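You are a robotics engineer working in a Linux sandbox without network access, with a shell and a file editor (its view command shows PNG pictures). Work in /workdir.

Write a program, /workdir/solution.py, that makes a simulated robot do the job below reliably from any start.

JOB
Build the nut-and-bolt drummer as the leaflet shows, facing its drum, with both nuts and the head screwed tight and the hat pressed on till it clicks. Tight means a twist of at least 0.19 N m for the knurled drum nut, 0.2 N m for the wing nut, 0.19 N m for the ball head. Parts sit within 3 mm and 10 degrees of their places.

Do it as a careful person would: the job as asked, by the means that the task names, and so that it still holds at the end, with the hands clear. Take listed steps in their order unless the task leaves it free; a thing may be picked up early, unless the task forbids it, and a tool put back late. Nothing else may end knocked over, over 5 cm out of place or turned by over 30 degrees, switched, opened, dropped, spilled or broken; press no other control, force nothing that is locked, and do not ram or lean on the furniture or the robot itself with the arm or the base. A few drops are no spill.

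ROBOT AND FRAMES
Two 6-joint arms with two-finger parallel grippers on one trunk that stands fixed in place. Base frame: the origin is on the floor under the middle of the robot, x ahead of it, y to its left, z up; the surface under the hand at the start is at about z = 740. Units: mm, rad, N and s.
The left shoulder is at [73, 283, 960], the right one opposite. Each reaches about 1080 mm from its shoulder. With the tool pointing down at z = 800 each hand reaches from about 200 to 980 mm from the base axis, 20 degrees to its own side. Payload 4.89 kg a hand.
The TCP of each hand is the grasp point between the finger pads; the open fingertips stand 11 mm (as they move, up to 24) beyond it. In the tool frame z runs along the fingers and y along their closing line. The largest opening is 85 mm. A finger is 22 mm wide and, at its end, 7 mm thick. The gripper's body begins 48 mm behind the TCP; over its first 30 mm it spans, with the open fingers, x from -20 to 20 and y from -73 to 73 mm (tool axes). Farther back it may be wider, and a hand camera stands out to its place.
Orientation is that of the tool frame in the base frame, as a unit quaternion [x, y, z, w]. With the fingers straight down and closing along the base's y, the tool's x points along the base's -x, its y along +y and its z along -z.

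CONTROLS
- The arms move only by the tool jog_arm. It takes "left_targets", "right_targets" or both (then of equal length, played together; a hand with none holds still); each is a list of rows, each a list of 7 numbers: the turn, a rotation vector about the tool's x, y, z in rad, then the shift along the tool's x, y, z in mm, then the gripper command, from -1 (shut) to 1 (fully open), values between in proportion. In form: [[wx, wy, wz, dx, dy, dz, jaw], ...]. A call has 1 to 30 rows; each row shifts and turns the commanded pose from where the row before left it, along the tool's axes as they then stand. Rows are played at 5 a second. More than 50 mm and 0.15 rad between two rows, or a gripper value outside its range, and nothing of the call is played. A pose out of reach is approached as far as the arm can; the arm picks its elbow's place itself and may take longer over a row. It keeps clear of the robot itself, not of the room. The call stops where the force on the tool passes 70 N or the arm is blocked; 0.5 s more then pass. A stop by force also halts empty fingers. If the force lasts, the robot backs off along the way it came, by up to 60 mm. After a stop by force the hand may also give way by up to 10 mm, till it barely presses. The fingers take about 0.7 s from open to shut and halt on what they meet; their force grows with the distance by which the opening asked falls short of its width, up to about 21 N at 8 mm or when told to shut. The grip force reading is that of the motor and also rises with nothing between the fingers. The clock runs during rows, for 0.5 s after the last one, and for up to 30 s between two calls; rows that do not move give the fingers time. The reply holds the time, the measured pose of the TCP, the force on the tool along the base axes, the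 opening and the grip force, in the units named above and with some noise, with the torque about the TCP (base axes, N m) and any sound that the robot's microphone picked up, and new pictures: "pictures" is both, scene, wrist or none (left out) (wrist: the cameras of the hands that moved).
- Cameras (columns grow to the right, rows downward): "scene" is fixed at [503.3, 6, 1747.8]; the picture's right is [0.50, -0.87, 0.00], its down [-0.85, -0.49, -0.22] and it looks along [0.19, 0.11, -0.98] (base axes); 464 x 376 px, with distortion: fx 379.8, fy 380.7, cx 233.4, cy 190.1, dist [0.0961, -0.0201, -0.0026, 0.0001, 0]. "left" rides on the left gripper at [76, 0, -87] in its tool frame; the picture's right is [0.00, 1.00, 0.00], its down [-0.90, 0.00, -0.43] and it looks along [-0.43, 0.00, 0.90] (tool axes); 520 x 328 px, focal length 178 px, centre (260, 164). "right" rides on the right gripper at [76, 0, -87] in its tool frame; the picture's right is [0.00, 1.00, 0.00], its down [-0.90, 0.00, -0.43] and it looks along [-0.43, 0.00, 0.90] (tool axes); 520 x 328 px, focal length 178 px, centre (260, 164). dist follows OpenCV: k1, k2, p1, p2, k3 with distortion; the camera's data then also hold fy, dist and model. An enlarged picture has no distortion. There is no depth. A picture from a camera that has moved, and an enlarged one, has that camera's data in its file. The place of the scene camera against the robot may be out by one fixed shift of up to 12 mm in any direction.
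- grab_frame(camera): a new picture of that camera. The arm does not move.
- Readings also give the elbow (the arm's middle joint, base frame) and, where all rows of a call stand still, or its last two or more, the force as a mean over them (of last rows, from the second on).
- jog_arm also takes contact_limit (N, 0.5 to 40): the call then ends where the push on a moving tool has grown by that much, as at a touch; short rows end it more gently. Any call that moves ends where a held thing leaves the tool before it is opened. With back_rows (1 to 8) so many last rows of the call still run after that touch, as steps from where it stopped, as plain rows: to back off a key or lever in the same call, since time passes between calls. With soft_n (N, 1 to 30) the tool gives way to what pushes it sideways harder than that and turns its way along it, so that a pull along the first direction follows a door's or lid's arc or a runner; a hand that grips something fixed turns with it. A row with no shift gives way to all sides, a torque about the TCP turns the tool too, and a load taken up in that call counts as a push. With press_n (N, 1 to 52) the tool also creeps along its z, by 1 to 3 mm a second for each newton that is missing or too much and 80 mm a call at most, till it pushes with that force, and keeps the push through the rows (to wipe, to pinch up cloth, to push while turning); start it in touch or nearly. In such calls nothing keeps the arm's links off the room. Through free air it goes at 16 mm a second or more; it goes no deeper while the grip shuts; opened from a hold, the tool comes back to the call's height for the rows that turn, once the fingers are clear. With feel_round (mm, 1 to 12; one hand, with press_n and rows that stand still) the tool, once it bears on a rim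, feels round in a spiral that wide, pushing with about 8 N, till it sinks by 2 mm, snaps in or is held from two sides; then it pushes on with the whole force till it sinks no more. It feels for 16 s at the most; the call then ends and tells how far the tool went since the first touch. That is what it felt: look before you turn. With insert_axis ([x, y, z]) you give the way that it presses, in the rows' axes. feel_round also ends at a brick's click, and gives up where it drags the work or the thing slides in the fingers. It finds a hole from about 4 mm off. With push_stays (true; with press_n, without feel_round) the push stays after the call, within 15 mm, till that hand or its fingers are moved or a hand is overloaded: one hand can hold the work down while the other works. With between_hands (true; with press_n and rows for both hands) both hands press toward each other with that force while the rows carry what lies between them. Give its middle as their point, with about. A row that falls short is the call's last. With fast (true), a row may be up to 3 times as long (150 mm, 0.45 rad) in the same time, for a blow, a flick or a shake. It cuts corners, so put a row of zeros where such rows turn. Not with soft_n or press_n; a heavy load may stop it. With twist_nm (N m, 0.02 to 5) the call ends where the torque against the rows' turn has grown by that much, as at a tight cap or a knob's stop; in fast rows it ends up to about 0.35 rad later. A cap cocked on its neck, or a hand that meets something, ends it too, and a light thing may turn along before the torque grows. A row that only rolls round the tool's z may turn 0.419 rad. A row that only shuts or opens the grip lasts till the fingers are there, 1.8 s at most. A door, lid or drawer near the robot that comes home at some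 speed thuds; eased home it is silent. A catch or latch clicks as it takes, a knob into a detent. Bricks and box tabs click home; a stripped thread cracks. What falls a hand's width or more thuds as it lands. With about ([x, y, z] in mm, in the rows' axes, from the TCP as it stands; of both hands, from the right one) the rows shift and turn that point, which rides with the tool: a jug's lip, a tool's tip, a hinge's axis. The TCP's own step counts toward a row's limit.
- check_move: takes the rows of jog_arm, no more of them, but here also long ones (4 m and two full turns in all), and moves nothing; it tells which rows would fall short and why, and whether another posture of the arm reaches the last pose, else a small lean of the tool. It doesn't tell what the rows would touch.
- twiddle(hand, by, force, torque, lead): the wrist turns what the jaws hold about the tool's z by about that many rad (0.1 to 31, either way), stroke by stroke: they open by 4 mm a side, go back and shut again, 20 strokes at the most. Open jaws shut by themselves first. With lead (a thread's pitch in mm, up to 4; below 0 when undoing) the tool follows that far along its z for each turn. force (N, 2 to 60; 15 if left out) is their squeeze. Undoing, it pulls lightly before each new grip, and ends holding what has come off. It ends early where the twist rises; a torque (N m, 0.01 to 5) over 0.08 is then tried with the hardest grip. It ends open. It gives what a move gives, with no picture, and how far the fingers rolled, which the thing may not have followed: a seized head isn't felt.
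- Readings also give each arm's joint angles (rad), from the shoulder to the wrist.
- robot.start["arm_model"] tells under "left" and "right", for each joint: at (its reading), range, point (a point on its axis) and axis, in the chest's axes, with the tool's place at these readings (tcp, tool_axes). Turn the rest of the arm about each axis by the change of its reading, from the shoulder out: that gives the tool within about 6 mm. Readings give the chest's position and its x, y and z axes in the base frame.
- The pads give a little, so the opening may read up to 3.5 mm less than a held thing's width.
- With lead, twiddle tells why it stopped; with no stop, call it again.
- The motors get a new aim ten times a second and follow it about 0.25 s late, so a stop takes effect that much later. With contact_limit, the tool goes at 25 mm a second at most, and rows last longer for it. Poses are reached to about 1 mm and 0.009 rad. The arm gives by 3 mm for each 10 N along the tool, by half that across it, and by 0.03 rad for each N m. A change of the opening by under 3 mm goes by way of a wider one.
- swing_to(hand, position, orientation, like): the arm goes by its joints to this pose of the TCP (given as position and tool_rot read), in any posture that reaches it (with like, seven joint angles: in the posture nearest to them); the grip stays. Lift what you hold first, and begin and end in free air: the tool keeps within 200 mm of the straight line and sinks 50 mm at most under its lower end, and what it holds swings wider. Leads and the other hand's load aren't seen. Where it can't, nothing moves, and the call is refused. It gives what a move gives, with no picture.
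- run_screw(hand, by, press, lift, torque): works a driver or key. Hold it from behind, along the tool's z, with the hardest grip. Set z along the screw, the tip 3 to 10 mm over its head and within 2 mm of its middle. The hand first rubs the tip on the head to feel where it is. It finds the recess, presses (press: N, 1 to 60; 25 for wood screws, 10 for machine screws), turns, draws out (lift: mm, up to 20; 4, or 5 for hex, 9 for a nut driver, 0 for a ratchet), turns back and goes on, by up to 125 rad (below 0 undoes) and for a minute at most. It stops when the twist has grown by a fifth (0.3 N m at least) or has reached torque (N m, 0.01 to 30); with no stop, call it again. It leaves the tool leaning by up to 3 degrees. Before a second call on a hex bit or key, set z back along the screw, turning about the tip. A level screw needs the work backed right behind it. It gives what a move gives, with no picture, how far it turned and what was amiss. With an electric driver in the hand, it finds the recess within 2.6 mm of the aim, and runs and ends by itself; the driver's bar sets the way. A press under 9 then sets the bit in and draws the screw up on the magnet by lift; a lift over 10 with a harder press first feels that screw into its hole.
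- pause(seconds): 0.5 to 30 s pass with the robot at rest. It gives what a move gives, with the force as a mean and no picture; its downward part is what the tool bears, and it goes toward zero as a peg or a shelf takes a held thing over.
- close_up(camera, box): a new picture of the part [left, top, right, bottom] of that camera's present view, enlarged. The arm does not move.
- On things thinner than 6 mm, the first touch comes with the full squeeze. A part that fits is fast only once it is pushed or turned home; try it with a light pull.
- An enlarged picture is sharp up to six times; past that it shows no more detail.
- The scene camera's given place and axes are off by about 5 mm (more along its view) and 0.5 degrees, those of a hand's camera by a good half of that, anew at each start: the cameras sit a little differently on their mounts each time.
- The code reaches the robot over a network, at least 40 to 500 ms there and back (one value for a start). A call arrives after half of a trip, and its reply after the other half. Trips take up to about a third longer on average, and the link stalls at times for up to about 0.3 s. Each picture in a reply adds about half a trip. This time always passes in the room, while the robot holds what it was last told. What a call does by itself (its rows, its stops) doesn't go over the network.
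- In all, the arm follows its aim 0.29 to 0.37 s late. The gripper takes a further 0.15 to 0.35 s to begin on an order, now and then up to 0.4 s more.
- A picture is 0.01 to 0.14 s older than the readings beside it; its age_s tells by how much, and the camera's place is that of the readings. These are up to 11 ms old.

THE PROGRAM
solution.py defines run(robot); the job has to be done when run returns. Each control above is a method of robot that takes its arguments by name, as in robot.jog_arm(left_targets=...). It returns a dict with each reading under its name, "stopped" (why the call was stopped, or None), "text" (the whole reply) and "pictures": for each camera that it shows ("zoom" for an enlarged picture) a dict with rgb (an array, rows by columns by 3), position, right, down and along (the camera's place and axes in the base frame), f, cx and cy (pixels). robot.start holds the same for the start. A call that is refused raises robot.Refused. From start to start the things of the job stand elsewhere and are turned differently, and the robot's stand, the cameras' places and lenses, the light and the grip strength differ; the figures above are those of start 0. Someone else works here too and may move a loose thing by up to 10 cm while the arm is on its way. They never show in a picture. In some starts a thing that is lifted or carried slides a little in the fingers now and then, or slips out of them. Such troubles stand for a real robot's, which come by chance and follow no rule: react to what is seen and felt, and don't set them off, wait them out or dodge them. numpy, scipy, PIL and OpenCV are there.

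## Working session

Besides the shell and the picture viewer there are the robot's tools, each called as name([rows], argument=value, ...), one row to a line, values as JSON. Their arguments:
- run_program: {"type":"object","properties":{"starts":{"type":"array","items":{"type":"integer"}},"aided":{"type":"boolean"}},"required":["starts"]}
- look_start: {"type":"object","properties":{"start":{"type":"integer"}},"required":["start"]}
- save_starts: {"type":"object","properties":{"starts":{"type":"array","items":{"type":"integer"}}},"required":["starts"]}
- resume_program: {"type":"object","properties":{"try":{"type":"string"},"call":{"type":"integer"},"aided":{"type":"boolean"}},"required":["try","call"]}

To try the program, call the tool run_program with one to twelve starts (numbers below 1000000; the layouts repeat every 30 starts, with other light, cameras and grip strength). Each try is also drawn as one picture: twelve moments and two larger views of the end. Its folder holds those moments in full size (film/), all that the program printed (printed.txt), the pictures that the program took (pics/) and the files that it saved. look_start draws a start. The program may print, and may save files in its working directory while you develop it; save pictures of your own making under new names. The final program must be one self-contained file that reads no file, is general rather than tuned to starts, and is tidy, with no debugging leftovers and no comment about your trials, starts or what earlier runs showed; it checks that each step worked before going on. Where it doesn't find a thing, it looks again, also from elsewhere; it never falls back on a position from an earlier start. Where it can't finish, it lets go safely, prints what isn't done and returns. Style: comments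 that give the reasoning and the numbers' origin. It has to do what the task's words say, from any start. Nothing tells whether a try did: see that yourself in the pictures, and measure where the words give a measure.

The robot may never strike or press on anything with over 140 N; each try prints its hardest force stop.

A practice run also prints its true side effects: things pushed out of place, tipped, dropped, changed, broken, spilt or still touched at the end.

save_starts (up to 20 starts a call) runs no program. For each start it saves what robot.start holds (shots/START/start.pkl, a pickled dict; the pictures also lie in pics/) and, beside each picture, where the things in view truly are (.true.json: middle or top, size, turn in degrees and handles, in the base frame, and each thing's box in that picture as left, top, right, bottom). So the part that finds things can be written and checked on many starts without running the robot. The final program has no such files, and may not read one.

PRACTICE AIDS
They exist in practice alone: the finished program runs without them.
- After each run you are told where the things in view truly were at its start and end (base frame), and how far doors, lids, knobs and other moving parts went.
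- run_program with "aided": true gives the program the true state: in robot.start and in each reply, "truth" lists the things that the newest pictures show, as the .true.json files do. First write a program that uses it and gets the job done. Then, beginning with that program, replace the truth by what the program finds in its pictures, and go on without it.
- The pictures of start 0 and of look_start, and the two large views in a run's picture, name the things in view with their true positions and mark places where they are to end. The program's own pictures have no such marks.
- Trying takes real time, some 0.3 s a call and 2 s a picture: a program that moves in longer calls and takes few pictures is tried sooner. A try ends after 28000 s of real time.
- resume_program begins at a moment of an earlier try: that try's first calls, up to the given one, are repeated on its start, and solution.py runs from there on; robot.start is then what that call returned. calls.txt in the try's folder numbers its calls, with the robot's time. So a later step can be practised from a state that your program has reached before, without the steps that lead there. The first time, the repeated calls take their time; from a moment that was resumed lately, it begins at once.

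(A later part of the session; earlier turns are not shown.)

```bash
cd /workdir; ls; wc -l src/*.py; cat build.sh; cat src/c_parts.py; cat src/g_grasp.py
```

```text
__pycache__
bak
build.sh
cl.sh
dev
lg.sh
mont.py
pics
runs
shots
solution.py
src
start0
sum.sh
   109 src/a_geometry.py
   243 src/b_shape.py
   215 src/c_parts.py
   215 src/d_vision.py
   117 src/d_z_search.py
   375 src/e_arm.py
   153 src/f_bench.py
   235 src/g_grasp.py
   232 src/h_scout.py
   266 src/i_handle.py
   197 src/j_build.py
  2357 total
#!/bin/bash
# usage: build.sh [extra dev files]; no args = final program (lines ending in #DEV are dropped)
cd /workdir; if [ $# -gt 0 ]; then echo 'import os; os.environ["OPENBLAS_NUM_THREADS"]="1"' > solution.py; cat src/*.py "$@" >> solution.py; else cat src/*.py | grep -v '#DEV$' > solution.py; fi
python3 -m py_compile solution.py; date


# ----------------------------------------------------------------------------
# The kit. Sizes were measured by fitting these shapes to close-ups. Each part's
# z runs up its bore from its underside; its x is the way the drummer faces.
# ----------------------------------------------------------------------------

FIGURE, DRUM, CYMBAL = (-55.0, 106.0), (12.0, 54.0), (60.0, 87.0)   # posts: x on the base, height
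PLATE, SHOULDER = 8.0, 96.4     # tops of the base plate and of the figure post's square stretch
PLATE_HALF = (79.7, 35.8)       # half its length and width
HEAD_PEG = (FIGURE[0], 129.4)   # the hat's post, once the head is on
LEAFLET_LEAN = shift(5 * Z) @ turn(-Y * 60 * DEG)
MAT = (245.0, 600.0, 11.0)      # depth, width, thickness
PEGS = [(-70, 245, 9, 36), (20, 255, 9, 38), (0, 135, 5, 12), (75, 90, 3, 8),   # x, y, radius, height
        (10, -150, 3, 15), (-70, -235, 7, 12), (15, -235, 7, 14)]


def plate(shape):
    return shape.prism(rectangle(-1, 1, -1, 1) * PLATE_HALF, 0, 7.6)    # its rounded edges look 0.4 mm lower


def base_shape():
    shape = Shape(1.0, 1.0).prism(regular(4, 7.9) + (FIGURE[0], 0), 7.6, SHOULDER)
    for (x, top), foot in ((FIGURE, SHOULDER), (DRUM, 7.6), (CYMBAL, 7.6)):
        shape.lathe([(2.95, foot), (2.95, top - 1.76), (2.0, top)], (x, 0))
    shape.weight = 0.25     # the plate's edges are rounded, so they are less exact
    return plate(shape)


def solid():
    return Shape(1.0, 0.7)


def hub():
    """The hex nut with the square hole that the legs and the arms are fixed to."""
    return solid().prism(regular(6, 21.4), 0, 12.05).prism(regular(4, 8.7), 0, 12.05, bore=True)


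def leg_shape():
    shape = hub()
    for side in np.array([(1, 1, 1), (1, -1, 1)]):
        shape.wire(side * [(8, 4.57, 6.75), (29.78, 15.21, 6.5), (30.22, 17.06, -22)], 2.64)
        shape.ball(side * (34.68, 17.98, -22.89), (7.26, 4.53, 2.95))
    return shape


def arm_shape():
    shape = hub()
    for *limb, hand, tip in ([(1.9, 10, 6.9), (13.9, 24.2, -2.9), (32.8, 19.2, -8.2), (56, 17.7, -26.1)],
                             [(1.9, -10, 6.9), (12.1, -23.8, -3.2), (31.6, -19, -11), (55.1, -16.1, -29.1)]):
        shape.wire([*limb, hand], 2.26).ball(hand, 3.8).wire([hand, tip], 1.15)
    return shape


def spring_shape():
    t = np.linspace(0, 1, 109)      # nine coils of twelve straight bits each
    helix = 8.13 * heading(18 * np.pi * t, np.pi / 2 + 0 * t).T + np.outer(1.84 + 34.4 * t, Z)
    shape = solid().wire(helix[:13], 1.84).wire(helix[-13:], 1.84)
    # The inner coils all look alike, so the ends and the outline must decide the pose.
    shape.weight = 1.5
    shape.cone(3 * Z, 35 * Z, 9.8, 9.8)
    shape.weight = 0.2
    return shape.wire(helix[12:-12], 1.84)


def wing_shape():
    shape = solid().lathe([(6.5, 0), (6.5, 10.1)]).drill(6.5, 0, 10.1)
    wing = np.array([(6, 1.8), (12, 5.2), (16.25, 14.05), (13.85, 17.7), (8.95, 15.9), (6, 10.45)])
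    for side in (1, -1):
        shape.prism(wing * (side, 1), -1.31, 1.31, turn(X * np.pi / 2))
    return shape


def head_shape():
    return solid().lathe([(6.93, 0), (6.93, 6)]).circle(3.05 * Z, 6.93).circle(0 * Z, 3.15) \
        .ball(14.55 * Z, 13.43, 0, 25.5).circle(25.5 * Z, 7.77).lathe([(2.95, 22), (2.95, 30.8), (2.2, 31.4)])


def hat_shape():
    return solid().lathe([(15.98, 0), (15.98, 1.53)]).prism(regular(6, 18.18), 1.53, 8.19) \
        .lathe([(9.5, 8.2), (8.69, 11.5), (5, 13.3), (0.5, 14)]).circle(0 * Z, 3.2)


def knurled_shape():
    shape = solid().lathe([(7.1, 0), (7.1, 5), (12.1, 5), (12.1, 13.93)]).drill(6.45, 0, 13.93)
    shape.weight = 0.4      # the ridges only show where they catch the light
    for ridge in regular(24, 24.3):
        shape.line((*ridge, 5), (*ridge, 13.93))
    return shape


def stool_shape():
    return solid().prism(regular(6, 23.8), 0, 28).drill(11.9, 0, 28)


def drum_shape():
    return solid().lathe([(20.96, 0), (20.96, 35.9), (19.3, 35.9), (19.3, 3)]).drill(7, 0, 3)


def skin_shape():
    return solid().lathe([(22, 0), (22, 3)]).drill(7, 0, 3)


def tube_shape():
    return solid().lathe([(6, 0), (6, 70)]).drill(7, 0, 70)


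def cymbal_shape():
    return solid().lathe([(5.5, 3.7), (8, 2.4), (14, 0.5), (24, 0.5), (8, 3.4), (5.5, 4.7)]).drill(7, 3.7, 4.7)


def mat_shape():
    """The mat, from the middle of its top, with its fixed wooden pegs."""
    shape = Shape(4.0, 2.0).prism(rectangle(-MAT[0] / 2, MAT[0] / 2, -MAT[1] / 2, MAT[1] / 2), -MAT[2], 0)
    for x, y, radius, height in PEGS:
        shape.lathe([(radius, 0), (radius, height)], (x, y))
    return shape


def leaflet_shape():
    """An A3 board that leans back, from the table under the middle of its lower edge."""
    shape = Shape(6.0, 4.0).prism(rectangle(0, 297, -210, 210), -1, 0, LEAFLET_LEAN)
    shape.weight = 0        # the room under it has no edges, but is out of sight
    return shape.prism([(0, -8), (148, -8), (148, 260), (0, 3)], -209, 209, turn(X * np.pi / 2))


class Pinch(NamedTuple):
    """A place where the pads can meet a part."""

    frame: np.ndarray   # its y is the closing line, and the pads touch along its z
    width: float
    length: float       # of the line of touch
    shaky: float = 0.0  # a cost, where the part could twist out
    skew: float = 0.0   # how far each pad's line of touch lies to one side of the closing line


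def waist(width, z0, z1, azimuths=range(0, 180, 15), x=0.0, **flaws):
    """Pinches across the bore, where the pads touch the part from z0 up to z1."""
    return [Pinch(shift((x, 0, (z0 + z1) / 2)) @ turn(Z * (a - 90) * DEG), width, z1 - z0, **flaws) for a in azimuths]


def ends(height, diameter):
    """The pinch along the bore, for a part that lies too close beside something."""
    return [Pinch(shift(Z * height / 2) @ turn(X * np.pi / 2), height, diameter, 0.5)]


FLATS = (0, 60, 120)


@dataclass(eq=False)
class Part:
    name: str
    shape: Shape
    post: tuple
    seat: float                 # height of its underside over the mat once it is in place
    pinches: list
    fold: int = 0               # how often it looks the same in a full turn (0: round)
    yaws: tuple = tuple(range(0, 360, 15))      # the ways it may face once it is in place
    reversible: bool = False    # both ends are alike
    mouth: float = 0.0          # height of the bore's lower end over its underside
    thin: bool = False          # lying flat, its rim is too low for the fingertips
    twist: float = 0.0          # N m that make it tight, if it is screwed on
    snaps: bool = False         # it is pressed on till it clicks

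    @cached_property
    def stencils(self):
        return Stencils(self.shape, self.fold)

    @cached_property
    def cloud(self):
        """About 1500 points of its surface."""
        return self.shape.skin[::len(self.shape.skin) // 1500 + 1]

    @property
    def reach(self):
        """How far it goes down its post."""
        return self.post[1] - self.seat - self.mouth

    def middle(self, T):
        return apply(T, self.shape.middle)

    def righted(self, T):
        """Of the poses that look the same as T, the handiest one."""
        if self.reversible and T[2, 2] < 0.3 * T[0, 2]:     # its higher or nearer end is named its top
            T = T @ turn_about(self.shape.middle, X * np.pi)
        if self.fold:
            return T
        # One pinch of a round part is to run along the mat's edge if it stands, and level if it lies.
        azimuth, tilt = np.arctan2(T[1, 2], T[0, 2]), angle(T[:3, 2], Z)
        return shift(T[:3, 3]) @ turn(Z * azimuth) @ turn(Y * tilt) @ turn(-Z * azimuth * (tilt < 15 * DEG))


def kit():
    """The parts in the order of the leaflet's steps 2 to 13."""
    round_the_ball = [Pinch(shift(14.55 * Z) @ turn(Z * a * DEG) @ turn(X * 25 * DEG), 26.9, 0, 0.3)
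                      for a in range(0, 360, 30)]
    by_the_hub = waist(21.4, 0, 12, FLATS) + ends(12, 21)
    return [
        Part("copper drum", drum_shape(), DRUM, 8, waist(42, 0, 36) + ends(36, 40)),
        Part("drum skin", skin_shape(), DRUM, 44, waist(44, 0, 3), reversible=True),
        Part("knurled drum nut", knurled_shape(), DRUM, 47, waist(24.4, 5, 14) + ends(14, 14), twist=0.19),
        Part("cymbal tube", tube_shape(), CYMBAL, 8, waist(12, 0, 70) + ends(70, 12), reversible=True),
        Part("cymbal", cymbal_shape(), CYMBAL, 75, waist(48, 0, 1), mouth=3, thin=True),
        Part("wing nut", wing_shape(), CYMBAL, 80, waist(13, 0, 9.8, [90]) + waist(32.5, 14, 14, [0]),
             fold=2, twist=0.2),
        Part("long stool nut", stool_shape(), FIGURE, 8, waist(23.8, 0, 28, FLATS) + ends(28, 23)
             + waist(27.5, 0, 28, (30, 90, 150), shaky=0.5), fold=6, yaws=tuple(range(0, 360, 60)), reversible=True),
        Part("leg piece", leg_shape(), FIGURE, 36, by_the_hub + waist(24.7, 0, 12, [90]), fold=1, yaws=(0,)),
        Part("body spring", spring_shape(), FIGURE, 48, waist(20, 2, 36) + ends(38, 16), fold=1, reversible=True),
        Part("arm piece", arm_shape(), FIGURE, 86, by_the_hub + waist(52.9, -3, -3, [89], x=13, shaky=1),
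             fold=1, yaws=(0,)),
        Part("ball head", head_shape(), FIGURE, 98, waist(26.9, 14.55, 14.55) + round_the_ball + ends(31.4, 4),
             twist=0.19),
        Part("hat", hat_shape(), HEAD_PEG, 123.5, waist(18.6, 1.5, 8.2, FLATS) + waist(32, 0, 1.5),
             fold=6, yaws=tuple(range(0, 360, 60)), snaps=True)]


# ----------------------------------------------------------------------------
# Choosing a grasp that works both where the part lies and where it has to go.
# ----------------------------------------------------------------------------

BACK_OFF = 24.0     # mm from which the fingers come in along their own axis
LONGEST_SLIDE = 12.0
SCRAPE = 2.0        # mm by which a grasp may call for fingertips under the floor; they then close along it
DROP = 5.0          # mm over the mat from which a part may be let go, where the fingers touch down first
FRICTION = 0.45     # of the pads on steel, from the twist at which they slip
STEEPEST = 66 * DEG     # leaning more, the hand's housing meets the table


@dataclass
class Plan:
    cost: float
    hold: np.ndarray    # the tool's pose in the part's frame
    width: float
    opening: float
    scrapes: bool       # the part is so low that the fingertips must touch the floor
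    goal: np.ndarray    # the part's pose when it is let go
    final: bool         # the goal is its place in the drummer, not a spot to take it anew from


def makeshift_pinches(part, lying):
    """Level pinches on the upper reaches of a part, for when its own pinches are out of reach."""
    found = {}
    for azimuth, depth in itertools.product(range(0, 180, 10), (1, 2, 3, 4, 5, 6.5, 8, 11, 15)):
        level = inverse(lying) @ turn(Z * azimuth * DEG)
        points = apply(inverse(level), part.shape.skin)
        points = points[points[:, 2] > points[:, 2].max() - depth]
        ends = points[:, 1].min(), points[:, 1].max()
        near, far = (points[abs(points[:, 1] - end) < 0.5] for end in ends)
        # The hold is the shakier, the farther the two patches of touch are from facing each other.
        apart, partner = KDTree(far[:, ::2]).query(near[:, ::2])
        best = apart < apart.min() + 0.7
        a, b, width = near[best].mean(0), far[partner[best]].mean(0), np.ptp(ends)
        if width > 5 and apart.min() < FRICTION * width:
            frame = level @ shift(((a[0] + b[0]) / 2, np.mean(ends), min(a[2], b[2])))
            found[azimuth, round(width)] = Pinch(frame, width, 0, 0.3 + 6 * apart.min() / width, abs(a[0] - b[0]) / 2)
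    return list(found.values())


def grasps(part, pinches):
    """All ways to hold the part, as arrays of (tool pose in the part's frame, width, weakness)."""
    found = []
    for frame, width, length, shaky, skew in pinches:
        touch = np.linspace(-length / 2, length / 2, 25)
        heights = np.unique([0, *np.array([-0.4, 0.4]) * length * (length > 6)])
        for pitch, flip in itertools.product(np.arange(0, 360, 15) * DEG, (0, np.pi)):
            axes = turn(Y * pitch) @ DOWN @ turn(Z * flip)
            # The point at this height of the line of touch lies at (aside, deep) on the pad.
            height, aside, deep = lattice(heights, (0, -6, 6), (1.5, 3, 4.5, 6.5, 9, 13)).T[..., None]
            on_pad = np.minimum(11 - skew * abs(axes[0, 0]) - abs(aside + (touch - height) * axes[2, 0]),
                                deep - (touch - height) * axes[2, 2])
            span = length * (on_pad > 0.5).mean(1)
            lever = np.linalg.norm(apply(frame, height * Z) - part.shape.centroid, axis=1)
            # The pad's outermost millimetre is rounded and holds nothing.
            weakness = shaky + 2.2 / (on_pad.max(1) - 1).clip(0.01, 7) + (3 + 0.1 * lever) / (span + 3) \
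                + 0.02 * abs(aside[:, 0])
            holds = np.tile(axes, (len(height), 1, 1))
            holds[:, :3, 3] = height * Z - aside * axes[:3, 0] \
                - (fingertip(width) - deep - skew * abs(axes[0, 2])) * axes[:3, 2]
            sound = on_pad.max(1) > 1
            found.append((frame @ holds[sound], np.full(sound.sum(), width), weakness[sound]))
    return [np.concatenate(column) for column in zip(*found)]


def fingers_pass(part, hold, width):
    """Whether only the pads meet the part as the fingers come in and shut."""
    x, y, z = apply(inverse(hold), part.cloud).T
    x, y, tip = abs(x), abs(y) - width / 2, fingertip(width)
    return not (((x < 12) & (z < tip + 0.5) & (y > 0.7)) | ((x < 22) & (z < tip - 37) & (y > 0.7))
                | (z < -44)).any()


def seat_pose(part, yaw=0.0):
    """The part's place, in the base's frame."""
    return shift((part.post[0], 0, part.seat)) @ turn(Z * yaw)


def awkwardness(T, roll=0.06):
    """A cost for leaning the tool and for rolling its camera away from the robot's side."""
    lean = angle(T[..., :3, 2], -Z)
    return np.where(lean < STEEPEST, 0.8 * lean ** 2, np.inf) + roll * np.arctan2(T[..., 1, 0], -T[..., 0, 0]) ** 2


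def seat_for(arm, bench, relief, part, hold, openings):
    """The best pose on its post to which the part can be taken in this hold, or None."""
    seats = sorted((bench.base @ seat_pose(part, yaw * DEG) for yaw in part.yaws),
                   key=lambda seat: awkwardness(seat @ hold))
    # Where the fingers can't follow, a part that is well on its post may slide the last bit.
    for slide_down, seat in itertools.product((0, 5, LONGEST_SLIDE), seats[:12]):
        goal = shift(slide_down * Z) @ seat
        if slide_down <= max(0, part.reach - 5) and all(arm.fits(T, relief, openings, 1) for T in (
                goal @ hold, goal @ hold @ shift(-BACK_OFF * Z), shift(Z * (part.reach + 30)) @ seat @ hold)):
            return goal
    return None


def free_spots(bench, relief, part, lying):
    """Places on the mat with room round them, the roomiest and nearest first."""
    spots = apply(bench.mat, lattice(np.arange(-80, 81, 10), np.arange(-220, 221, 10), [0]))
    room = sum(10.0 * (relief.height(spots, margin) < spots[:, 2] + 2) for margin in (20, 30, 40, 50))
    fresh = np.linalg.norm((spots - part.middle(lying))[:, :2], axis=1) > 30
    merit = room - 0.08 * np.linalg.norm(spots[:, :2], axis=1) - 0.03 * abs(spots[:, 1])
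    chosen = []
    for k in np.argsort(-merit):
        if fresh[k] and room[k] + 10 > part.shape.radius - 5 \
                and all(np.linalg.norm(spots[k] - other) > 50 for other in chosen):
            chosen.append(spots[k])
    return chosen[:3]


def spot_for(arm, relief, spots, part, up, hold, openings):
    """A pose on a free spot where the part can be set down this way up and in this hold, or None."""
    options = []
    for (rank, spot), yaw in itertools.product(enumerate(spots), np.arange(0, 360, 30) * DEG):
        T = turn(Z * yaw) @ turn(swing(up, Z))
        T = shift(spot - (*part.middle(T)[:2], (part.shape.corners @ up).min())) @ T
        if arm.kinematics.solve(T @ hold):
            # With its top toward the robot, a lying part is easy to stand up afterwards.
            options.append((0.3 * rank + awkwardness(T @ hold) + T[0, 2], T))
    for _, T in sorted(options, key=lambda option: option[0])[:16]:
        if all(arm.fits(shift(DROP * Z) @ T @ hold @ shift(-back * Z), relief, openings) for back in (0, BACK_OFF)):
            return T
    return None


@lru_cache(maxsize=None)
def landings(part):
    """Ways up in which the part may be let go on the mat, and a cost for how it then comes to rest."""
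    ups = np.vstack([Z, -Z, sphere_points(4000)])       # 3 degrees apart
    tree = KDTree(ups)
    near = tree.query(ups, 20)[1]
    # It keeps tipping the way that lowers its centre of mass most.
    height = ((part.shape.centroid - part.shape.corners) @ ups.T).max(0)
    rest = near[np.arange(len(ups)), height[near].argmin(1)]
    for _ in range(7):
        rest = rest[rest]
    tilt = np.arccos(abs(ups[rest, 2]) if part.reversible else ups[rest, 2])
    cost = 2.5 * (tilt - tilt.min())[near].max(1) + 1.2 * angle(ups, ups[rest])
    some = tree.query(np.vstack([Z, -Z, sphere_points(700)]))[1]
    return ups[some], cost[some]


def finger_corners(holds, openings):
    """The four outer corners of the fingertips, for arrays of tool poses and of openings for each."""
    for x, side in itertools.product((-11, 11), (-1, 1)):
        yield (np.stack(np.broadcast_arrays(x, side * (openings / 2 + 7.5), fingertip(openings), 1), -1)
               @ holds.mT)[..., :3]


def mounting_costs(part, holds):
    """For each hold, the cost of putting the part on its post with it."""
    # From more than 45 degrees aside, the hand's camera sees too little of the base to aim by.
    sight = angle(holds[:, :3] @ Arm.CAMERA[:, 3], Z)
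    costs = awkwardness(holds, roll=0) + 2 * (sight - 45 * DEG).clip(0)
    if part.twist or part.snaps:    # these need the tool's axis on the post's
        aside = np.linalg.norm(np.cross(holds[:, :3, 2], holds[:, :3, 3]), axis=1)
        costs[(angle(holds[:, :3, 2], -Z) > DEG) | (aside > 1)] = np.inf
    # The post's tip must stay out of the palm.
    x, _, z = ((Z * (part.reach - LONGEST_SLIDE) - holds[:, None, :3, 3]) @ holds[:, :3, :3])[:, 0].T
    return np.where((abs(x) < 30) & (z < -45), np.inf, costs)


def landing_costs(part, holds, widths):
    """For each hold, the least cost of setting the part down with it, and the way up for that."""
    ups, costs = landings(part)
    lean = np.arccos(np.clip(-holds[:, :3, 2] @ ups.T, -1, 1))
    gap = reduce(np.minimum, (corner[:, 0] @ ups.T for corner in finger_corners(holds, widths[:, None] + 3))) \
        - (part.shape.corners @ ups.T).min(0)
    costs = np.where((lean < STEEPEST) & (gap > 1 - DROP), costs + 0.8 * lean ** 2 + 0.25 * (1 - gap).clip(0), np.inf)
    return costs.min(1), ups[costs.argmin(1)]


def plan_grasp(arm, bench, part):
    """The best way for this arm to take the part toward its place, or None.

    If no hold serves for both ends, the part is set down on the mat as nearly
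    upright as can be, to be taken anew from there.
    """
    plans = [plan_with(arm, bench, part, part.pinches)]
    if not (plans[0] and plans[0].final) and (pinches := makeshift_pinches(part, bench.loose[part])):
        plans.append(plan_with(arm, bench, part, pinches))
    return min(filter(None, plans), key=lambda plan: plan.cost, default=None)


def plan_with(arm, bench, part, pinches):
    """The cheapest plan that uses one of these pinches and is clear at both ends, or None.

    Costs only rank the choices: a deep, upright hold is about 0.5, a set-down on the way adds 3.
    """
    relief = bench.relief(but=part)
    lying = bench.loose[part]
    # The part's height is off by up to 2 mm against the relief's, but it is known to rest on it.
    corners = apply(lying, part.shape.corners)
    lying = shift(-Z * np.clip((corners[:, 2] - bench.floor(corners, -2)).min(), -2, 2)) @ lying
    holds, widths, weakness = grasps(part, pinches)
    picks = lying @ holds
    # Each hold comes with choices, at a cost: the gap a side, the spare room, and whether it scrapes.
    gaps, spares, scrapes, penalties = np.array([(5, 1, 0, 0), (3, 1, 0, 0.3), (2.5, 0, 0, 0.8), (2.5, 0, SCRAPE, 4)]).T
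    costs = (weakness + awkwardness(picks))[:, None] + penalties
    for T, width in bench.tried:    # what has failed on this spot is likely to fail again
        alike = (np.linalg.norm((picks - T)[:, :3, 3], axis=1) < 20) & (abs(picks[:, :3, 1] @ T[:3, 1]) > 0.9)
        costs[alike & (abs(widths - width) < 2)] += 0.5
        costs[alike & (picks[:, :3, 0] @ T[:3, 0] > 0.98)] += 0.3
    for corner in finger_corners(picks, widths[:, None] + 2 * gaps):    # a quick first test
        costs[corner[..., 2] + scrapes < relief.height(corner, 1) + 0.5 + spares] = np.inf
    some = np.isfinite(costs).any(1)
    holds, widths, picks, costs = holds[some], widths[some], picks[some], costs[some]

    landing, ups = landing_costs(part, holds, widths)
    total = costs + np.array([mounting_costs(part, holds), 3 + landing])[..., None]
    if pinches is not part.pinches:     # too unsure a hold to meet a post with
        total[0] = np.inf
    spots = free_spots(bench, relief, part, lying)
    failures = [0, 0]
    for aside, k, choice in zip(*np.unravel_index(np.argsort(total, None)[:12000], total.shape)):
        if total[aside, k, choice] == np.inf or failures[aside] > 200:
            continue
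        openings, pick = (widths[k], widths[k] + 2 * gaps[choice]), shift(scrapes[choice] * Z) @ picks[k]
        way = [pick @ shift(-BACK_OFF * Z * t) for t in (0, 0.33, 0.67, 1)] + [shift(40 * Z) @ pick]
        if not (fingers_pass(part, holds[k], widths[k])
                and all(arm.fits(T, relief, openings, int(spares[choice])) for T in way)):
            continue
        goal = spot_for(arm, relief, spots, part, ups[k], holds[k], openings) if aside \
            else seat_for(arm, bench, relief, part, holds[k], openings)
        if goal is not None:
            # At full stretch the arm can't come in over things, so the other one should rather do it.
            stretched = not all(arm.kinematics.solve(shift(110 * Z) @ T, roomy=True) for T in (pick, goal @ holds[k]))
            return Plan(total[aside, k, choice] + stretched, holds[k], *openings, scrapes[choice] > 0, goal, not aside)
        failures[aside] += 1
    return None
```

```bash
cd /workdir; cat src/i_handle.py
```

```text
# ----------------------------------------------------------------------------
# Taking a part to its post.
# ----------------------------------------------------------------------------

TOUCH = 4.0         # N that count as a touch: well over the force noise of 0.6 N
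PUSH = 10.0         # N: twice the drag of a part along its post, and half what moves it in the fingers
FAST = 2.0          # N of pull: twice the heaviest part's weight, and half of what begins to tip the base
SNAP_FORCES = (15, 25, 38)      # N: from a light push up to the most that contact_limit allows
PITCH = 1.0         # mm a turn: the posts are M6
ROLL = 2.8          # rad that the wrist rolls either way from the middle of its range of 3.05
SNUG = 0.11         # N m at which a nut no longer runs freely: four times the torque noise


class Handling:
    """One go at a part: it is picked up, and put on its post or set down to be taken anew."""

    def __init__(self, scout, part, plan):
        self.scout, self.arm, self.bench = scout, scout.arm, scout.bench
        self.part, self.plan = part, plan
        self.lying = self.bench.loose[part]
        self.hold = plan.hold
        self.felt = np.zeros(3)     # what touch has added to the camera's aim
        goal = inverse(self.bench.base) @ plan.goal
        self.yaw, self.end = np.arctan2(goal[1, 0], goal[0, 0]), goal[2, 3] - part.seat

    @property
    def held(self):
        """The pose of the part in the hand."""
        return self.arm.pose @ inverse(self.hold)

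    @property
    def in_hand(self):
        """Whether something still keeps the fingers apart."""
        return self.arm.opening > self.arm.aim + 3

    @property
    def offset(self):
        """Where the part in the hand is, from its seat."""
        return apply(inverse(self.bench.base @ seat_pose(self.part)), self.held[:3, 3])

    def at(self, height):
        """The tool's pose that has the part on its post, so high over its seat."""
        return self.bench.base @ seat_pose(self.part, self.yaw) @ shift(height * Z) @ self.hold

    def perform(self):
        try:
            self.pick()
            if self.plan.final:
                self.mount()
            else:
                self.set_down(self.plan.goal)
        finally:
            self.let_go()

    def check_grip(self):
        # The pads give, so that the opening reads up to 3.5 mm less than the width.
        if not -4.5 < self.arm.opening - self.plan.width < 3:
            raise Mishap(f"the fingers are {self.arm.opening:.0f} mm apart, not {self.plan.width:.0f}")

    def pick(self):
        arm, part, T = self.arm, self.part, self.lying
        self.bench.tried.append((T @ self.hold, self.plan.width))
        arm.travel(T @ self.hold @ shift(-BACK_OFF * Z), self.bench.relief(), self.plan.opening)
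        # Someone may have moved it while the hand was on its way.
        views = self.scout.look_at(part, T)
        seen = fit(part.shape, T, views, prior=(T, stiffness(1 * DEG, 0.4)))
        log('last look', views[0].file, round(support(part.shape, seen, views), 2), part.middle(seen) - part.middle(T)) #DEV
        if support(part.shape, seen, views) < FAINT:
            raise Mishap("it no longer lies where it was measured")
        grasp = shift(part.middle(seen) - part.middle(T)) @ T @ self.hold
        above = shift(SCRAPE * self.plan.scrapes * Z) @ grasp
        if arm.go(above, 4, contact_limit=TOUCH) and apply(inverse(above), arm.pose[:3, 3])[2] < -2.5:
            raise Mishap("the fingers met something on their way in")
        if self.plan.scrapes:
            arm.go(shift(-2.5 * Z) @ grasp, 0.6, contact_limit=TOUCH)
        arm.grip(max(0, self.plan.width - 10))      # 8 mm short gives the full force
        # The pads centre the part between them; the other ways it stays where it lay.
        self.hold = self.hold @ shift(apply(inverse(grasp), arm.pose[:3, 3]) * (1, 0, 1))
        # If it has turned between them, the hold may still do to take it to a roomier spot.
        turned = not self.plan.final and arm.opening < self.plan.width - 4
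        if turned:
            arm.grip(0)
            if arm.opening > 4:
                self.plan.width = arm.opening
        self.check_grip()
        if arm.go(shift(20 * Z) @ arm.commanded, 5, rest=4, contact_limit=PUSH) or arm.force[2] < -FAST:
            self.check_grip()
            arm.go(above, 4, contact_limit=PUSH)
            raise Mishap("it is caught on something")
        self.check_grip()
        arm.load = apply(inverse(self.hold), part.cloud)
        del self.bench.loose[part]
        if turned:
            raise Mishap("it has turned in the fingers")

    def see_held(self):
        """Measure how the part sits in the fingers, where it may slide and swivel between the pads."""
        self.check_grip()
        shape, T = self.part.shape, self.held
        views = self.scout.look_at(self.part, T)
        axes = np.kron(np.eye(2), self.arm.pose[:3, :3])
        prior = (T, axes @ stiffness(np.array([0.3, 1.5, 1]) * DEG, np.array([1, 0.3, 0.5])) @ axes.T)
        starts = [T, shake(shape, T, views, 3), shake(shape, shake(shape, T, views, 8), views, 2),
                  *(shake(shape, shift(-Z * slid) @ T, views, 3) for slid in np.arange(4, SAG, 4))]
        options = [fit(shape, start, views, prior=prior) for start in starts]
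        # The farther a pose is from the last one, the more clearly it has to match better.
        scores = [support(shape, option, views) - 0.03 * min(k, 3) for k, option in enumerate(options)]
        seen = options[np.argmax(scores)]
        log('held', views[0].file, np.round(scores, 2), 'tool shift', (self.part.middle(seen) - self.part.middle(T)) @ self.arm.pose[:3, :3], 'turn', rotvec_of(seen @ inverse(T)) @ self.arm.pose[:3, :3] / DEG) #DEV
        show(views[0], [(shape, seen)]) #DEV
        if max(scores) < FAINT:
            raise Mishap("it has shifted too far in the fingers")
        self.hold = inverse(seen) @ self.arm.pose
        self.arm.load = apply(inverse(self.hold), self.part.cloud)

    def hover(self, height, tries=0):
        """Line the bore up with the post; after two tries, the aim goes round it in a spiral."""
        self.see_held()
        self.scout.track_base(self.scout.look_at_base(self.part, self.held))
        for _ in range(3):
            wanted = shift(self.felt + 0.35 * np.sqrt(max(0, tries - 1)) * heading(2.4 * tries)) @ self.at(height)
            self.arm.go(wanted, 3, rest=1, contact_limit=PUSH)
            away = self.arm.centre(wanted, apply(inverse(self.hold), self.part.mouth * Z), 0.3)
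            if away is None:
                break
            self.felt += away       # the post is against the bore's wall, so about 1 mm off its middle
            log('felt', self.felt, self.arm.force) #DEV
        log('hover', tries, self.offset, rotvec_of(inverse(self.bench.base @ seat_pose(self.part, self.yaw)) @ self.held) / DEG) #DEV

    def lower(self, height, step, force):
        """Go straight down or up to this height over the seat, unless it takes more than the force."""
        return self.arm.go(shift((height - self.offset[2]) * Z) @ self.arm.commanded, step, rest=1, contact_limit=force)

    def mount(self):
        arm, part, relief = self.arm, self.part, self.bench.relief()
        if part.twist:      # wind the wrist back as far as still leaves the camera on the open side
            self.yaw += arm.roll(self.at(0)) + 1.2
        arm.travel(self.at(part.reach + part.mouth + SAG + 2), relief)
        self.see_held()
        while not arm.fits(self.at(self.end + 1), relief, (self.plan.width, self.plan.opening), roomy=False):
            self.end += 1
            if self.end > part.reach - 4:
                raise Mishap("as it now sits in the fingers, they are in the way")
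        arm.go(self.at(part.reach + 3), 4, rest=1, contact_limit=TOUCH)
        if part.twist or part.snaps:
            for tries in range(8):
                self.hover(part.reach + 2, tries)
                # Nothing is lifted off before it has proved loose, or the base might come along.
                if (self.catch_thread() if part.twist else self.press()) or self.holds_fast():
                    return
                self.lower(part.reach + 3, 3, PUSH)
            raise Mishap("it doesn't catch on its post")
        for gate in (part.reach, SHOULDER - part.seat)[:1 + (part.post == FIGURE)]:
            self.pass_gate(gate)
        # Stopped short, it is on its post all the same, and is pushed home afterwards.
        for _ in range(3):
            if not arm.go(self.at(self.end), 3.5, rest=1, contact_limit=1.8 * PUSH):
                break
            log('slide stopped', self.offset, arm.force) #DEV
            self.hover(self.offset[2] + 1.5)
        log('slid to', self.offset, self.end, arm.force) #DEV

    def pass_gate(self, gate):
        """Get the bore over the post's tip or its square shoulder, which it meets at this height.

        The play is only 0.4 mm a side there, so it may take some light pecks.
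        """
        clear = gate + 2
        for tries in range(14):
            self.hover(clear, tries)
            self.lower(max(self.end, gate - 5), 1.5, PUSH)
            log('peck', round(gate, 1), self.offset, self.arm.force) #DEV
            if self.offset[2] < gate - 2.5:
                self.see_held()     # it may only have swivelled in the fingers
                if self.offset[2] < gate - 2.5:
                    return
            clear = np.clip(self.offset[2], gate, gate + 2) + 2
            self.lower(clear, 3, PUSH)
        if not self.holds_fast():
            self.lower(self.part.reach + 3, 3, PUSH)
        raise Mishap("it won't go down its post")

    def catch_thread(self):
        """Set the part on its thread, give it the first turn and try it with a light pull."""
        arm = self.arm
        self.lower(self.part.reach - 5, 1, TOUCH)
        log('touch', self.offset, arm.force) #DEV
        start = arm.roll(arm.pose)
        crossed = self.wind(ROLL - start, twist_nm=1.5 * SNUG, press_n=TOUCH)
        log('first turn', crossed, self.offset, arm.force); tru(self.scout, self.part.name) #DEV
        self.check_grip()
        if not crossed and self.holds_fast():
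            return True
        self.wind(start - arm.roll(arm.pose))
        return False

    def wind(self, by, **options):
        """Turn the part about its own axis, clockwise as seen from above."""
        start = self.arm.commanded
        axis = (start @ inverse(self.hold))[:3, 3]
        return self.arm.play([turn_about(axis, -Z * a) @ start for a in np.linspace(0, by, int(abs(by) / 0.145) + 2)[1:]],
                             1, **options)

    def holds_fast(self):
        """Try the part with a light pull, raised by about 3 N at a time."""
        arm = self.arm
        low = shift(GIVE * max(0, arm.force[2]) * Z) @ arm.commanded    # where it neither pushes nor pulls
        for lift in (1.5, 3, 4.5):
            arm.go(shift(lift * Z) @ low, 0.9, rest=4)
            log('pull', lift, self.offset, arm.force) #DEV
            if arm.force[2] < -FAST:
                arm.go(low, 0.9, rest=0)
                return True
        return False

    def press(self):
        """Push the part onto its peg, ever harder, till it is heard to click."""
        for force in SNAP_FORCES:
            self.lower(-1 - GIVE * force, 1, force)
            log('press', force, self.offset, self.arm.force, self.arm.clicked) #DEV
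            if self.arm.clicked:
                return True
            self.see_held()
            if self.offset[2] > self.part.reach - 1.5:      # it bears on the peg's rim
                break
        return False

    def set_down(self, goal):
        arm = self.arm
        arm.travel(shift(20 * Z) @ goal @ self.hold, self.bench.relief())
        with suppress(Mishap):      # however it sits in the fingers, it has to be put down
            self.see_held()
        arm.go(shift(8 * Z) @ goal @ self.hold, 4, rest=0, contact_limit=TOUCH) \
            or arm.go(shift(-6 * Z) @ goal @ self.hold, 1.5, contact_limit=TOUCH)
        log('set down', (self.held - goal)[:3, 3], arm.force) #DEV
        self.bench.loose[self.part], arm.load = self.held, None

    def put_aside(self):
        """Set the part down the way up that it lay: on a free spot, where it came from, or right below."""
        arm, bench, part, relief = self.arm, self.bench, self.part, self.bench.relief()
        spot = spot_for(arm, relief, free_spots(bench, relief, part, self.lying), part, self.lying[2, :3],
                        self.plan.hold, (self.plan.width, self.plan.opening))
        for goal in (spot, self.lying):
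            if goal is not None and self.in_hand:
                with suppress(Mishap):
                    return self.set_down(goal)
        if self.in_hand:
            arm.go(shift(-Z * (relief.gap(apply(self.held, part.cloud)) + 3)) @ arm.commanded, 4, contact_limit=TOUCH)
            bench.loose[part] = self.held

    def let_go(self):
        """Empty the hand without dropping the part, and note where the part should be."""
        arm, bench, part = self.arm, self.bench, self.part
        if arm.load is not None:
            if np.hypot(*self.offset[:2]) < 5 and (self.offset[2] < part.reach or not self.in_hand):
                T = inverse(bench.base) @ self.held
                bench.built[part] = seat_pose(part, np.arctan2(T[1, 0], T[0, 0])) \
                    @ shift(Z * min(self.offset[2], part.reach) * bool(part.twist))
            else:
                self.put_aside()
        if arm.aim != OPEN:
            arm.grip(self.plan.opening)
            arm.load = None
            arm.go(arm.commanded @ shift(-BACK_OFF * Z), 8, rest=0)
```

```bash
cd /workdir; cat src/j_build.py
```

```text
# ----------------------------------------------------------------------------
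# The job, step by step.
# ----------------------------------------------------------------------------

ATTEMPTS = 12       # goes at one part, those that only turn it over included
SEATED = 1.6        # mm over its seat: half the job's 3 mm, and three times the error of the measurement


class Builder(Scout):

    def __init__(self, robot):
        super().__init__(robot)
        self.to_do = list(self.parts)

    def build(self):
        self.get_bearings()
        for _ in range(2):      # a part that was overlooked could be knocked by the hands
            if len(self.bench.loose) < len(self.parts):
                self.survey()
        while self.to_do:
            save(self, str(12 - len(self.to_do))); TAG[0] = self.to_do[0].name #DEV
            findings = self.install(self.to_do[0])
            print(f"{self.to_do.pop(0).name}: in place ({findings})")

    def install(self, part):
        """Put one part in its place, and return what shows that it is there."""
        for arm in self.arms:
            arm.clicked = False
        for attempt in range(ATTEMPTS):
            try:
                if part not in self.bench.built:
                    plan = self.prepare(part, change_hands=attempt % 4 == 3)
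                    if not (plan.scrapes and part.thin and self.shove_to_edge(part)):
                        Handling(self, part, plan).perform()
                if part in self.bench.built:
                    return self.finish(part)
            except Mishap as mishap:
                print(f"{part.name}: {mishap}; looking again")
                log('MISHAP', part.name, mishap) #DEV
        raise Trouble(f"the {part.name} could not be put in place")

    def prepare(self, part, change_hands):
        """Find the part, bring the handier arm to it and plan the grasp."""
        bench, near = self.bench, self.arm.pose[:3, 3]
        least = LIKELY
        # The search starts nearby, then covers the bench: from above, and aslant from either side.
        for search, lean in enumerate((Z, Z, heading(230 * DEG, 22 * DEG), heading(130 * DEG, 22 * DEG), None)):
            if part in bench.loose:
                near = part.middle(bench.loose[part])
                plans = [(plan.cost + (-1 if change_hands else 0.5) * (arm is not self.arm), arm.side, arm)
                         for arm in self.arms if (plan := plan_grasp(arm, bench, part))]
                if self.inspect(part, min(plans)[2] if plans else None, least):
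                    break
            if lean is None:
                raise Trouble(f"the {part.name} is nowhere to be seen")
            if search == 2:     # it may have been taken for another part, or lie in poor light
                bench.loose.clear()
                least = (LIKELY + FAINT) / 2
            self.survey(None if search else near, lean, least)
        plan = plan_grasp(self.arm, bench, part)
        if plan is None:
            raise Mishap(f"the {self.arm.side} hand can't get hold of it")
        log('plan', self.arm.side, round(plan.cost, 2), plan.width, plan.opening, 'final', plan.final, 'lean', angle((bench.loose[part] @ plan.hold)[:3, 2], -Z) // DEG, angle((plan.goal @ plan.hold)[:3, 2], -Z) // DEG, 'tip', apply(plan.hold, Z * fingertip(plan.width)), 'goal', plan.goal[:3, 3]) #DEV
        return plan

    def shove_to_edge(self, part):
        """Push a part that is too flat to pinch till it leans on the mat's edge; False if there is no way."""
        arm, bench, opening = self.arm, self.bench, 20
        relief, lying, radius = bench.relief(but=part), bench.loose[part], part.shape.radius
        start = np.r_[lying[:2, 3], bench.floor(lying[:3, 3])]
        # With its middle 14 mm past the edge it still leans, and a finger fits beside the mat.
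        ends = apply(bench.mat, lattice((-MAT[0] / 2 - 14, MAT[0] / 2 + 14), np.arange(-270, 271, 20), [0]))
        ends = sorted(ends[relief.height(ends, 40) < start[2] + 1], key=lambda end: np.linalg.norm(end - start))
        for end, flip in itertools.product(ends, (0, np.pi)):
            way = end - start
            # The two fingers go side by side like a fork, so that the part can't swerve.
            behind = start - unit(way) * (np.sqrt(radius ** 2 - opening ** 2 / 4) + 11)
            T = shift(behind + Z * (fingertip(opening) + 1)) @ turn(Z * (np.arctan2(way[1], way[0]) + flip)) @ DOWN
            first, last = shift(-5 * unit(way)) @ T, shift(way) @ T
            if all(arm.fits(T, relief, (opening,)) for T in [first, *arm.line(first, last, 5)]) \
                    and all(relief.gap(apply(T, part.cloud)) > -2.5 for T in arm.line(lying, shift(way) @ lying, 5)):
                arm.travel(shift(BACK_OFF * Z) @ first, bench.relief(), opening)
                arm.go(first, 4, contact_limit=TOUCH)
                arm.go(last, 4, press_n=TOUCH)
                log('shoved', (arm.pose - last)[:3, 3], arm.force) #DEV
                arm.go(shift(BACK_OFF * Z - 8 * unit(way)) @ last, 4)
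                bench.loose[part] = shift(way - 4 * Z) @ lying
                return True
        return False

    def finish(self, part):
        """Bring a part that is on its post home, see that it sits right, and return the findings."""
        bench, height = self.bench, self.find_on_post(part)
        if part.twist:
            twist, height = self.screw(part), self.find_on_post(part)
            if height > 3:
                raise Trouble(f"the {part.name} has seized {height:.1f} mm short of its seat")
            return f"{height:+.1f} mm from its seat, tight at {twist:.2f} N m"
        for force in SNAP_FORCES if part.snaps else (PUSH, 2 * PUSH):
            if not (self.arm.clicked if part.snaps else height < SEATED):
                height = min(self.push_home(part, force), self.find_on_post(part))
        T = bench.built[part]
        askew = max(angle(T[:3, 2], Z), angle(T[:3, 0], X) * (len(part.yaws) == 1))
        findings = f"{height:+.1f} mm from its seat, {askew / DEG:.0f} degrees askew"
        if height > 2.5 or askew > 9 * DEG:     # the job's limits, less the error of the measurement
            bench.loose[part] = bench.base @ bench.built.pop(part)
            raise Mishap(f"it sits {findings}")
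        if part.snaps and not self.arm.clicked:
            raise Trouble(f"the {part.name} doesn't click")
        return findings + ", clicked" * part.snaps

    def push_home(self, part, force):
        """Press a part that hangs on its post down, with a fingertip on either side of the post.

        Returns the height over its seat at which the fingers felt it.
        """
        arm, bench = self.arm, self.bench
        opening = 13 if part.post == FIGURE else 10
        top = part.cloud[np.hypot(*part.cloud[:, :2].T) < opening / 2 + 7, 2].max()
        tips = shift(Z * (top + fingertip(opening))) @ DOWN
        clear = shift(Z * (bench.built[part][2, 3] - part.seat + 5))
        relief = bench.relief()
        for T in sorted((bench.base @ seat_pose(part, k * np.pi / 2) @ tips for k in range(4)), key=awkwardness):
            if arm.fits(clear @ T, relief, (opening,)):
                arm.travel(shift(Z * (part.reach + part.mouth + 12)) @ T, relief, opening)
                touched = arm.go(clear @ T, 5, rest=0, contact_limit=PUSH) \
                    or arm.go(shift(-(2 + GIVE * force) * Z) @ T, 1.5, contact_limit=force)
                log('pushed', (arm.pose - T)[:3, 3], arm.force) #DEV
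                return (arm.pose - T)[2, 3] if touched else np.inf
        return np.inf

    def screw(self, part):
        """Run the part down its thread in strokes of the wrist, tighten it and return the twist it bore."""
        arm, bench = self.arm, self.bench
        frame, width, length, *_ = part.pinches[0]
        # The fingertips reach 8 mm past the line of touch, but stay 2.5 mm over the part's underside.
        hold = frame @ shift(Z * (max(2.5 - frame[2, 3], -length / 2 - 8) + fingertip(width))) @ DOWN
        clear = 2 * np.hypot(*part.cloud[:, :2].T).max() + 8
        seen = bench.built[part]
        height, yaw = seen[2, 3] - part.seat, np.arctan2(seen[1, 0], seen[0, 0])
        home = (bench.base @ seat_pose(part))[:3, 3]
        snug, proofs, extra = False, 0, 0.1     # the extra twist covers the noise of its reading
        for stroke in range(30):    # 7 turns of thread, half a turn a stroke at the least, and as many to spare
            nut = bench.base @ bench.built[part]
            # The wing nut can only be taken between its wings, so every half turn.
            back = (arm.roll(bench.base @ seat_pose(part, yaw) @ hold) + ROLL) % (2 * np.pi)
            hold = hold @ turn(-Z * (back // np.pi * np.pi if part.fold else back))
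            grasp = seat_pose(part, yaw) @ shift(Z * max(0, height)) @ hold
            if stroke:
                arm.spin(arm.roll(bench.base @ grasp) - arm.roll(arm.commanded), 0.41)
            else:
                arm.travel(shift(BACK_OFF * Z) @ bench.base @ grasp, bench.relief(), clear)
            self.track_base(self.look_at_base(part, nut))
            # Each grip draws the loose base along a little; aiming toward where it stood keeps it there.
            astray = (bench.base @ seat_pose(part))[:3, 3] - home
            if arm.go(shift(-astray.clip(-0.6, 0.6)) @ bench.base @ grasp, 4, rest=0, contact_limit=PUSH):
                raise Mishap("the fingers met something on their way in")
            start = arm.roll(arm.pose)
            near = height * 2 * np.pi / PITCH < ROLL - start + 6    # this stroke ends within a turn of the seat
            arm.grip(0 if snug or near else width - 5)
            if not -4.5 < arm.opening - width < 4:
                arm.grip(clear)
                raise Mishap("the fingers don't find it on its post")
            # The stop comes 0.3 s late, so the strokes get slower toward the seat. The push
            # follows the thread, and holds the base down, which would else turn along from 0.4 N m on.
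            if snug:    # the stop counts from what twist the grip has already put on the wing nut
                more = max(0.08, part.twist + extra - (float(arm.torque[2]) if part.fold else 0))
                stopped = arm.spin(1.15, 0.04, rest=0, twist_nm=more, press_n=TOUCH)
            else:
                stopped = arm.spin(ROLL - start, 0.13 if near else 0.41, rest=0, twist_nm=SNUG, press_n=TOUCH)
            turned = arm.roll(arm.pose) - start
            height, yaw = height - turned * PITCH / (2 * np.pi), yaw - turned
            bench.built[part] = seat_pose(part, yaw) @ shift(Z * max(0, height))
            log('stroke', round(turned, 2), round(height, 2), bool(stopped), arm.torque, astray[:2], arm.force, (arm.pose - bench.base @ grasp)[2, 3].round(1)) #DEV
            arm.grip(clear)
            proofs += bool(snug and stopped)
            if proofs == 2:     # a second, fresh grip has met the full twist as well
                return part.twist + extra
            if snug and not stopped and height < 1:     # a weak grip slips from 0.26 N m on
                extra = max(0.03, extra - 0.02)
            snug = bool(stopped) or height < -1.2
        raise Trouble(f"the {part.name} doesn't get tight")


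def run(robot):
    builder = Builder(robot)
    try:
        builder.build()
        print("The drummer is built.")
    except Exception as trouble:    # whatever ended the work, the hand is still to be taken away
        print(f"Stopped: {trouble}. Not done: {', '.join(part.name for part in builder.to_do)}.")
    try:
        builder.park()
    except Trouble as trouble:
        print(f"The hand could not be taken away: {trouble}.")
```

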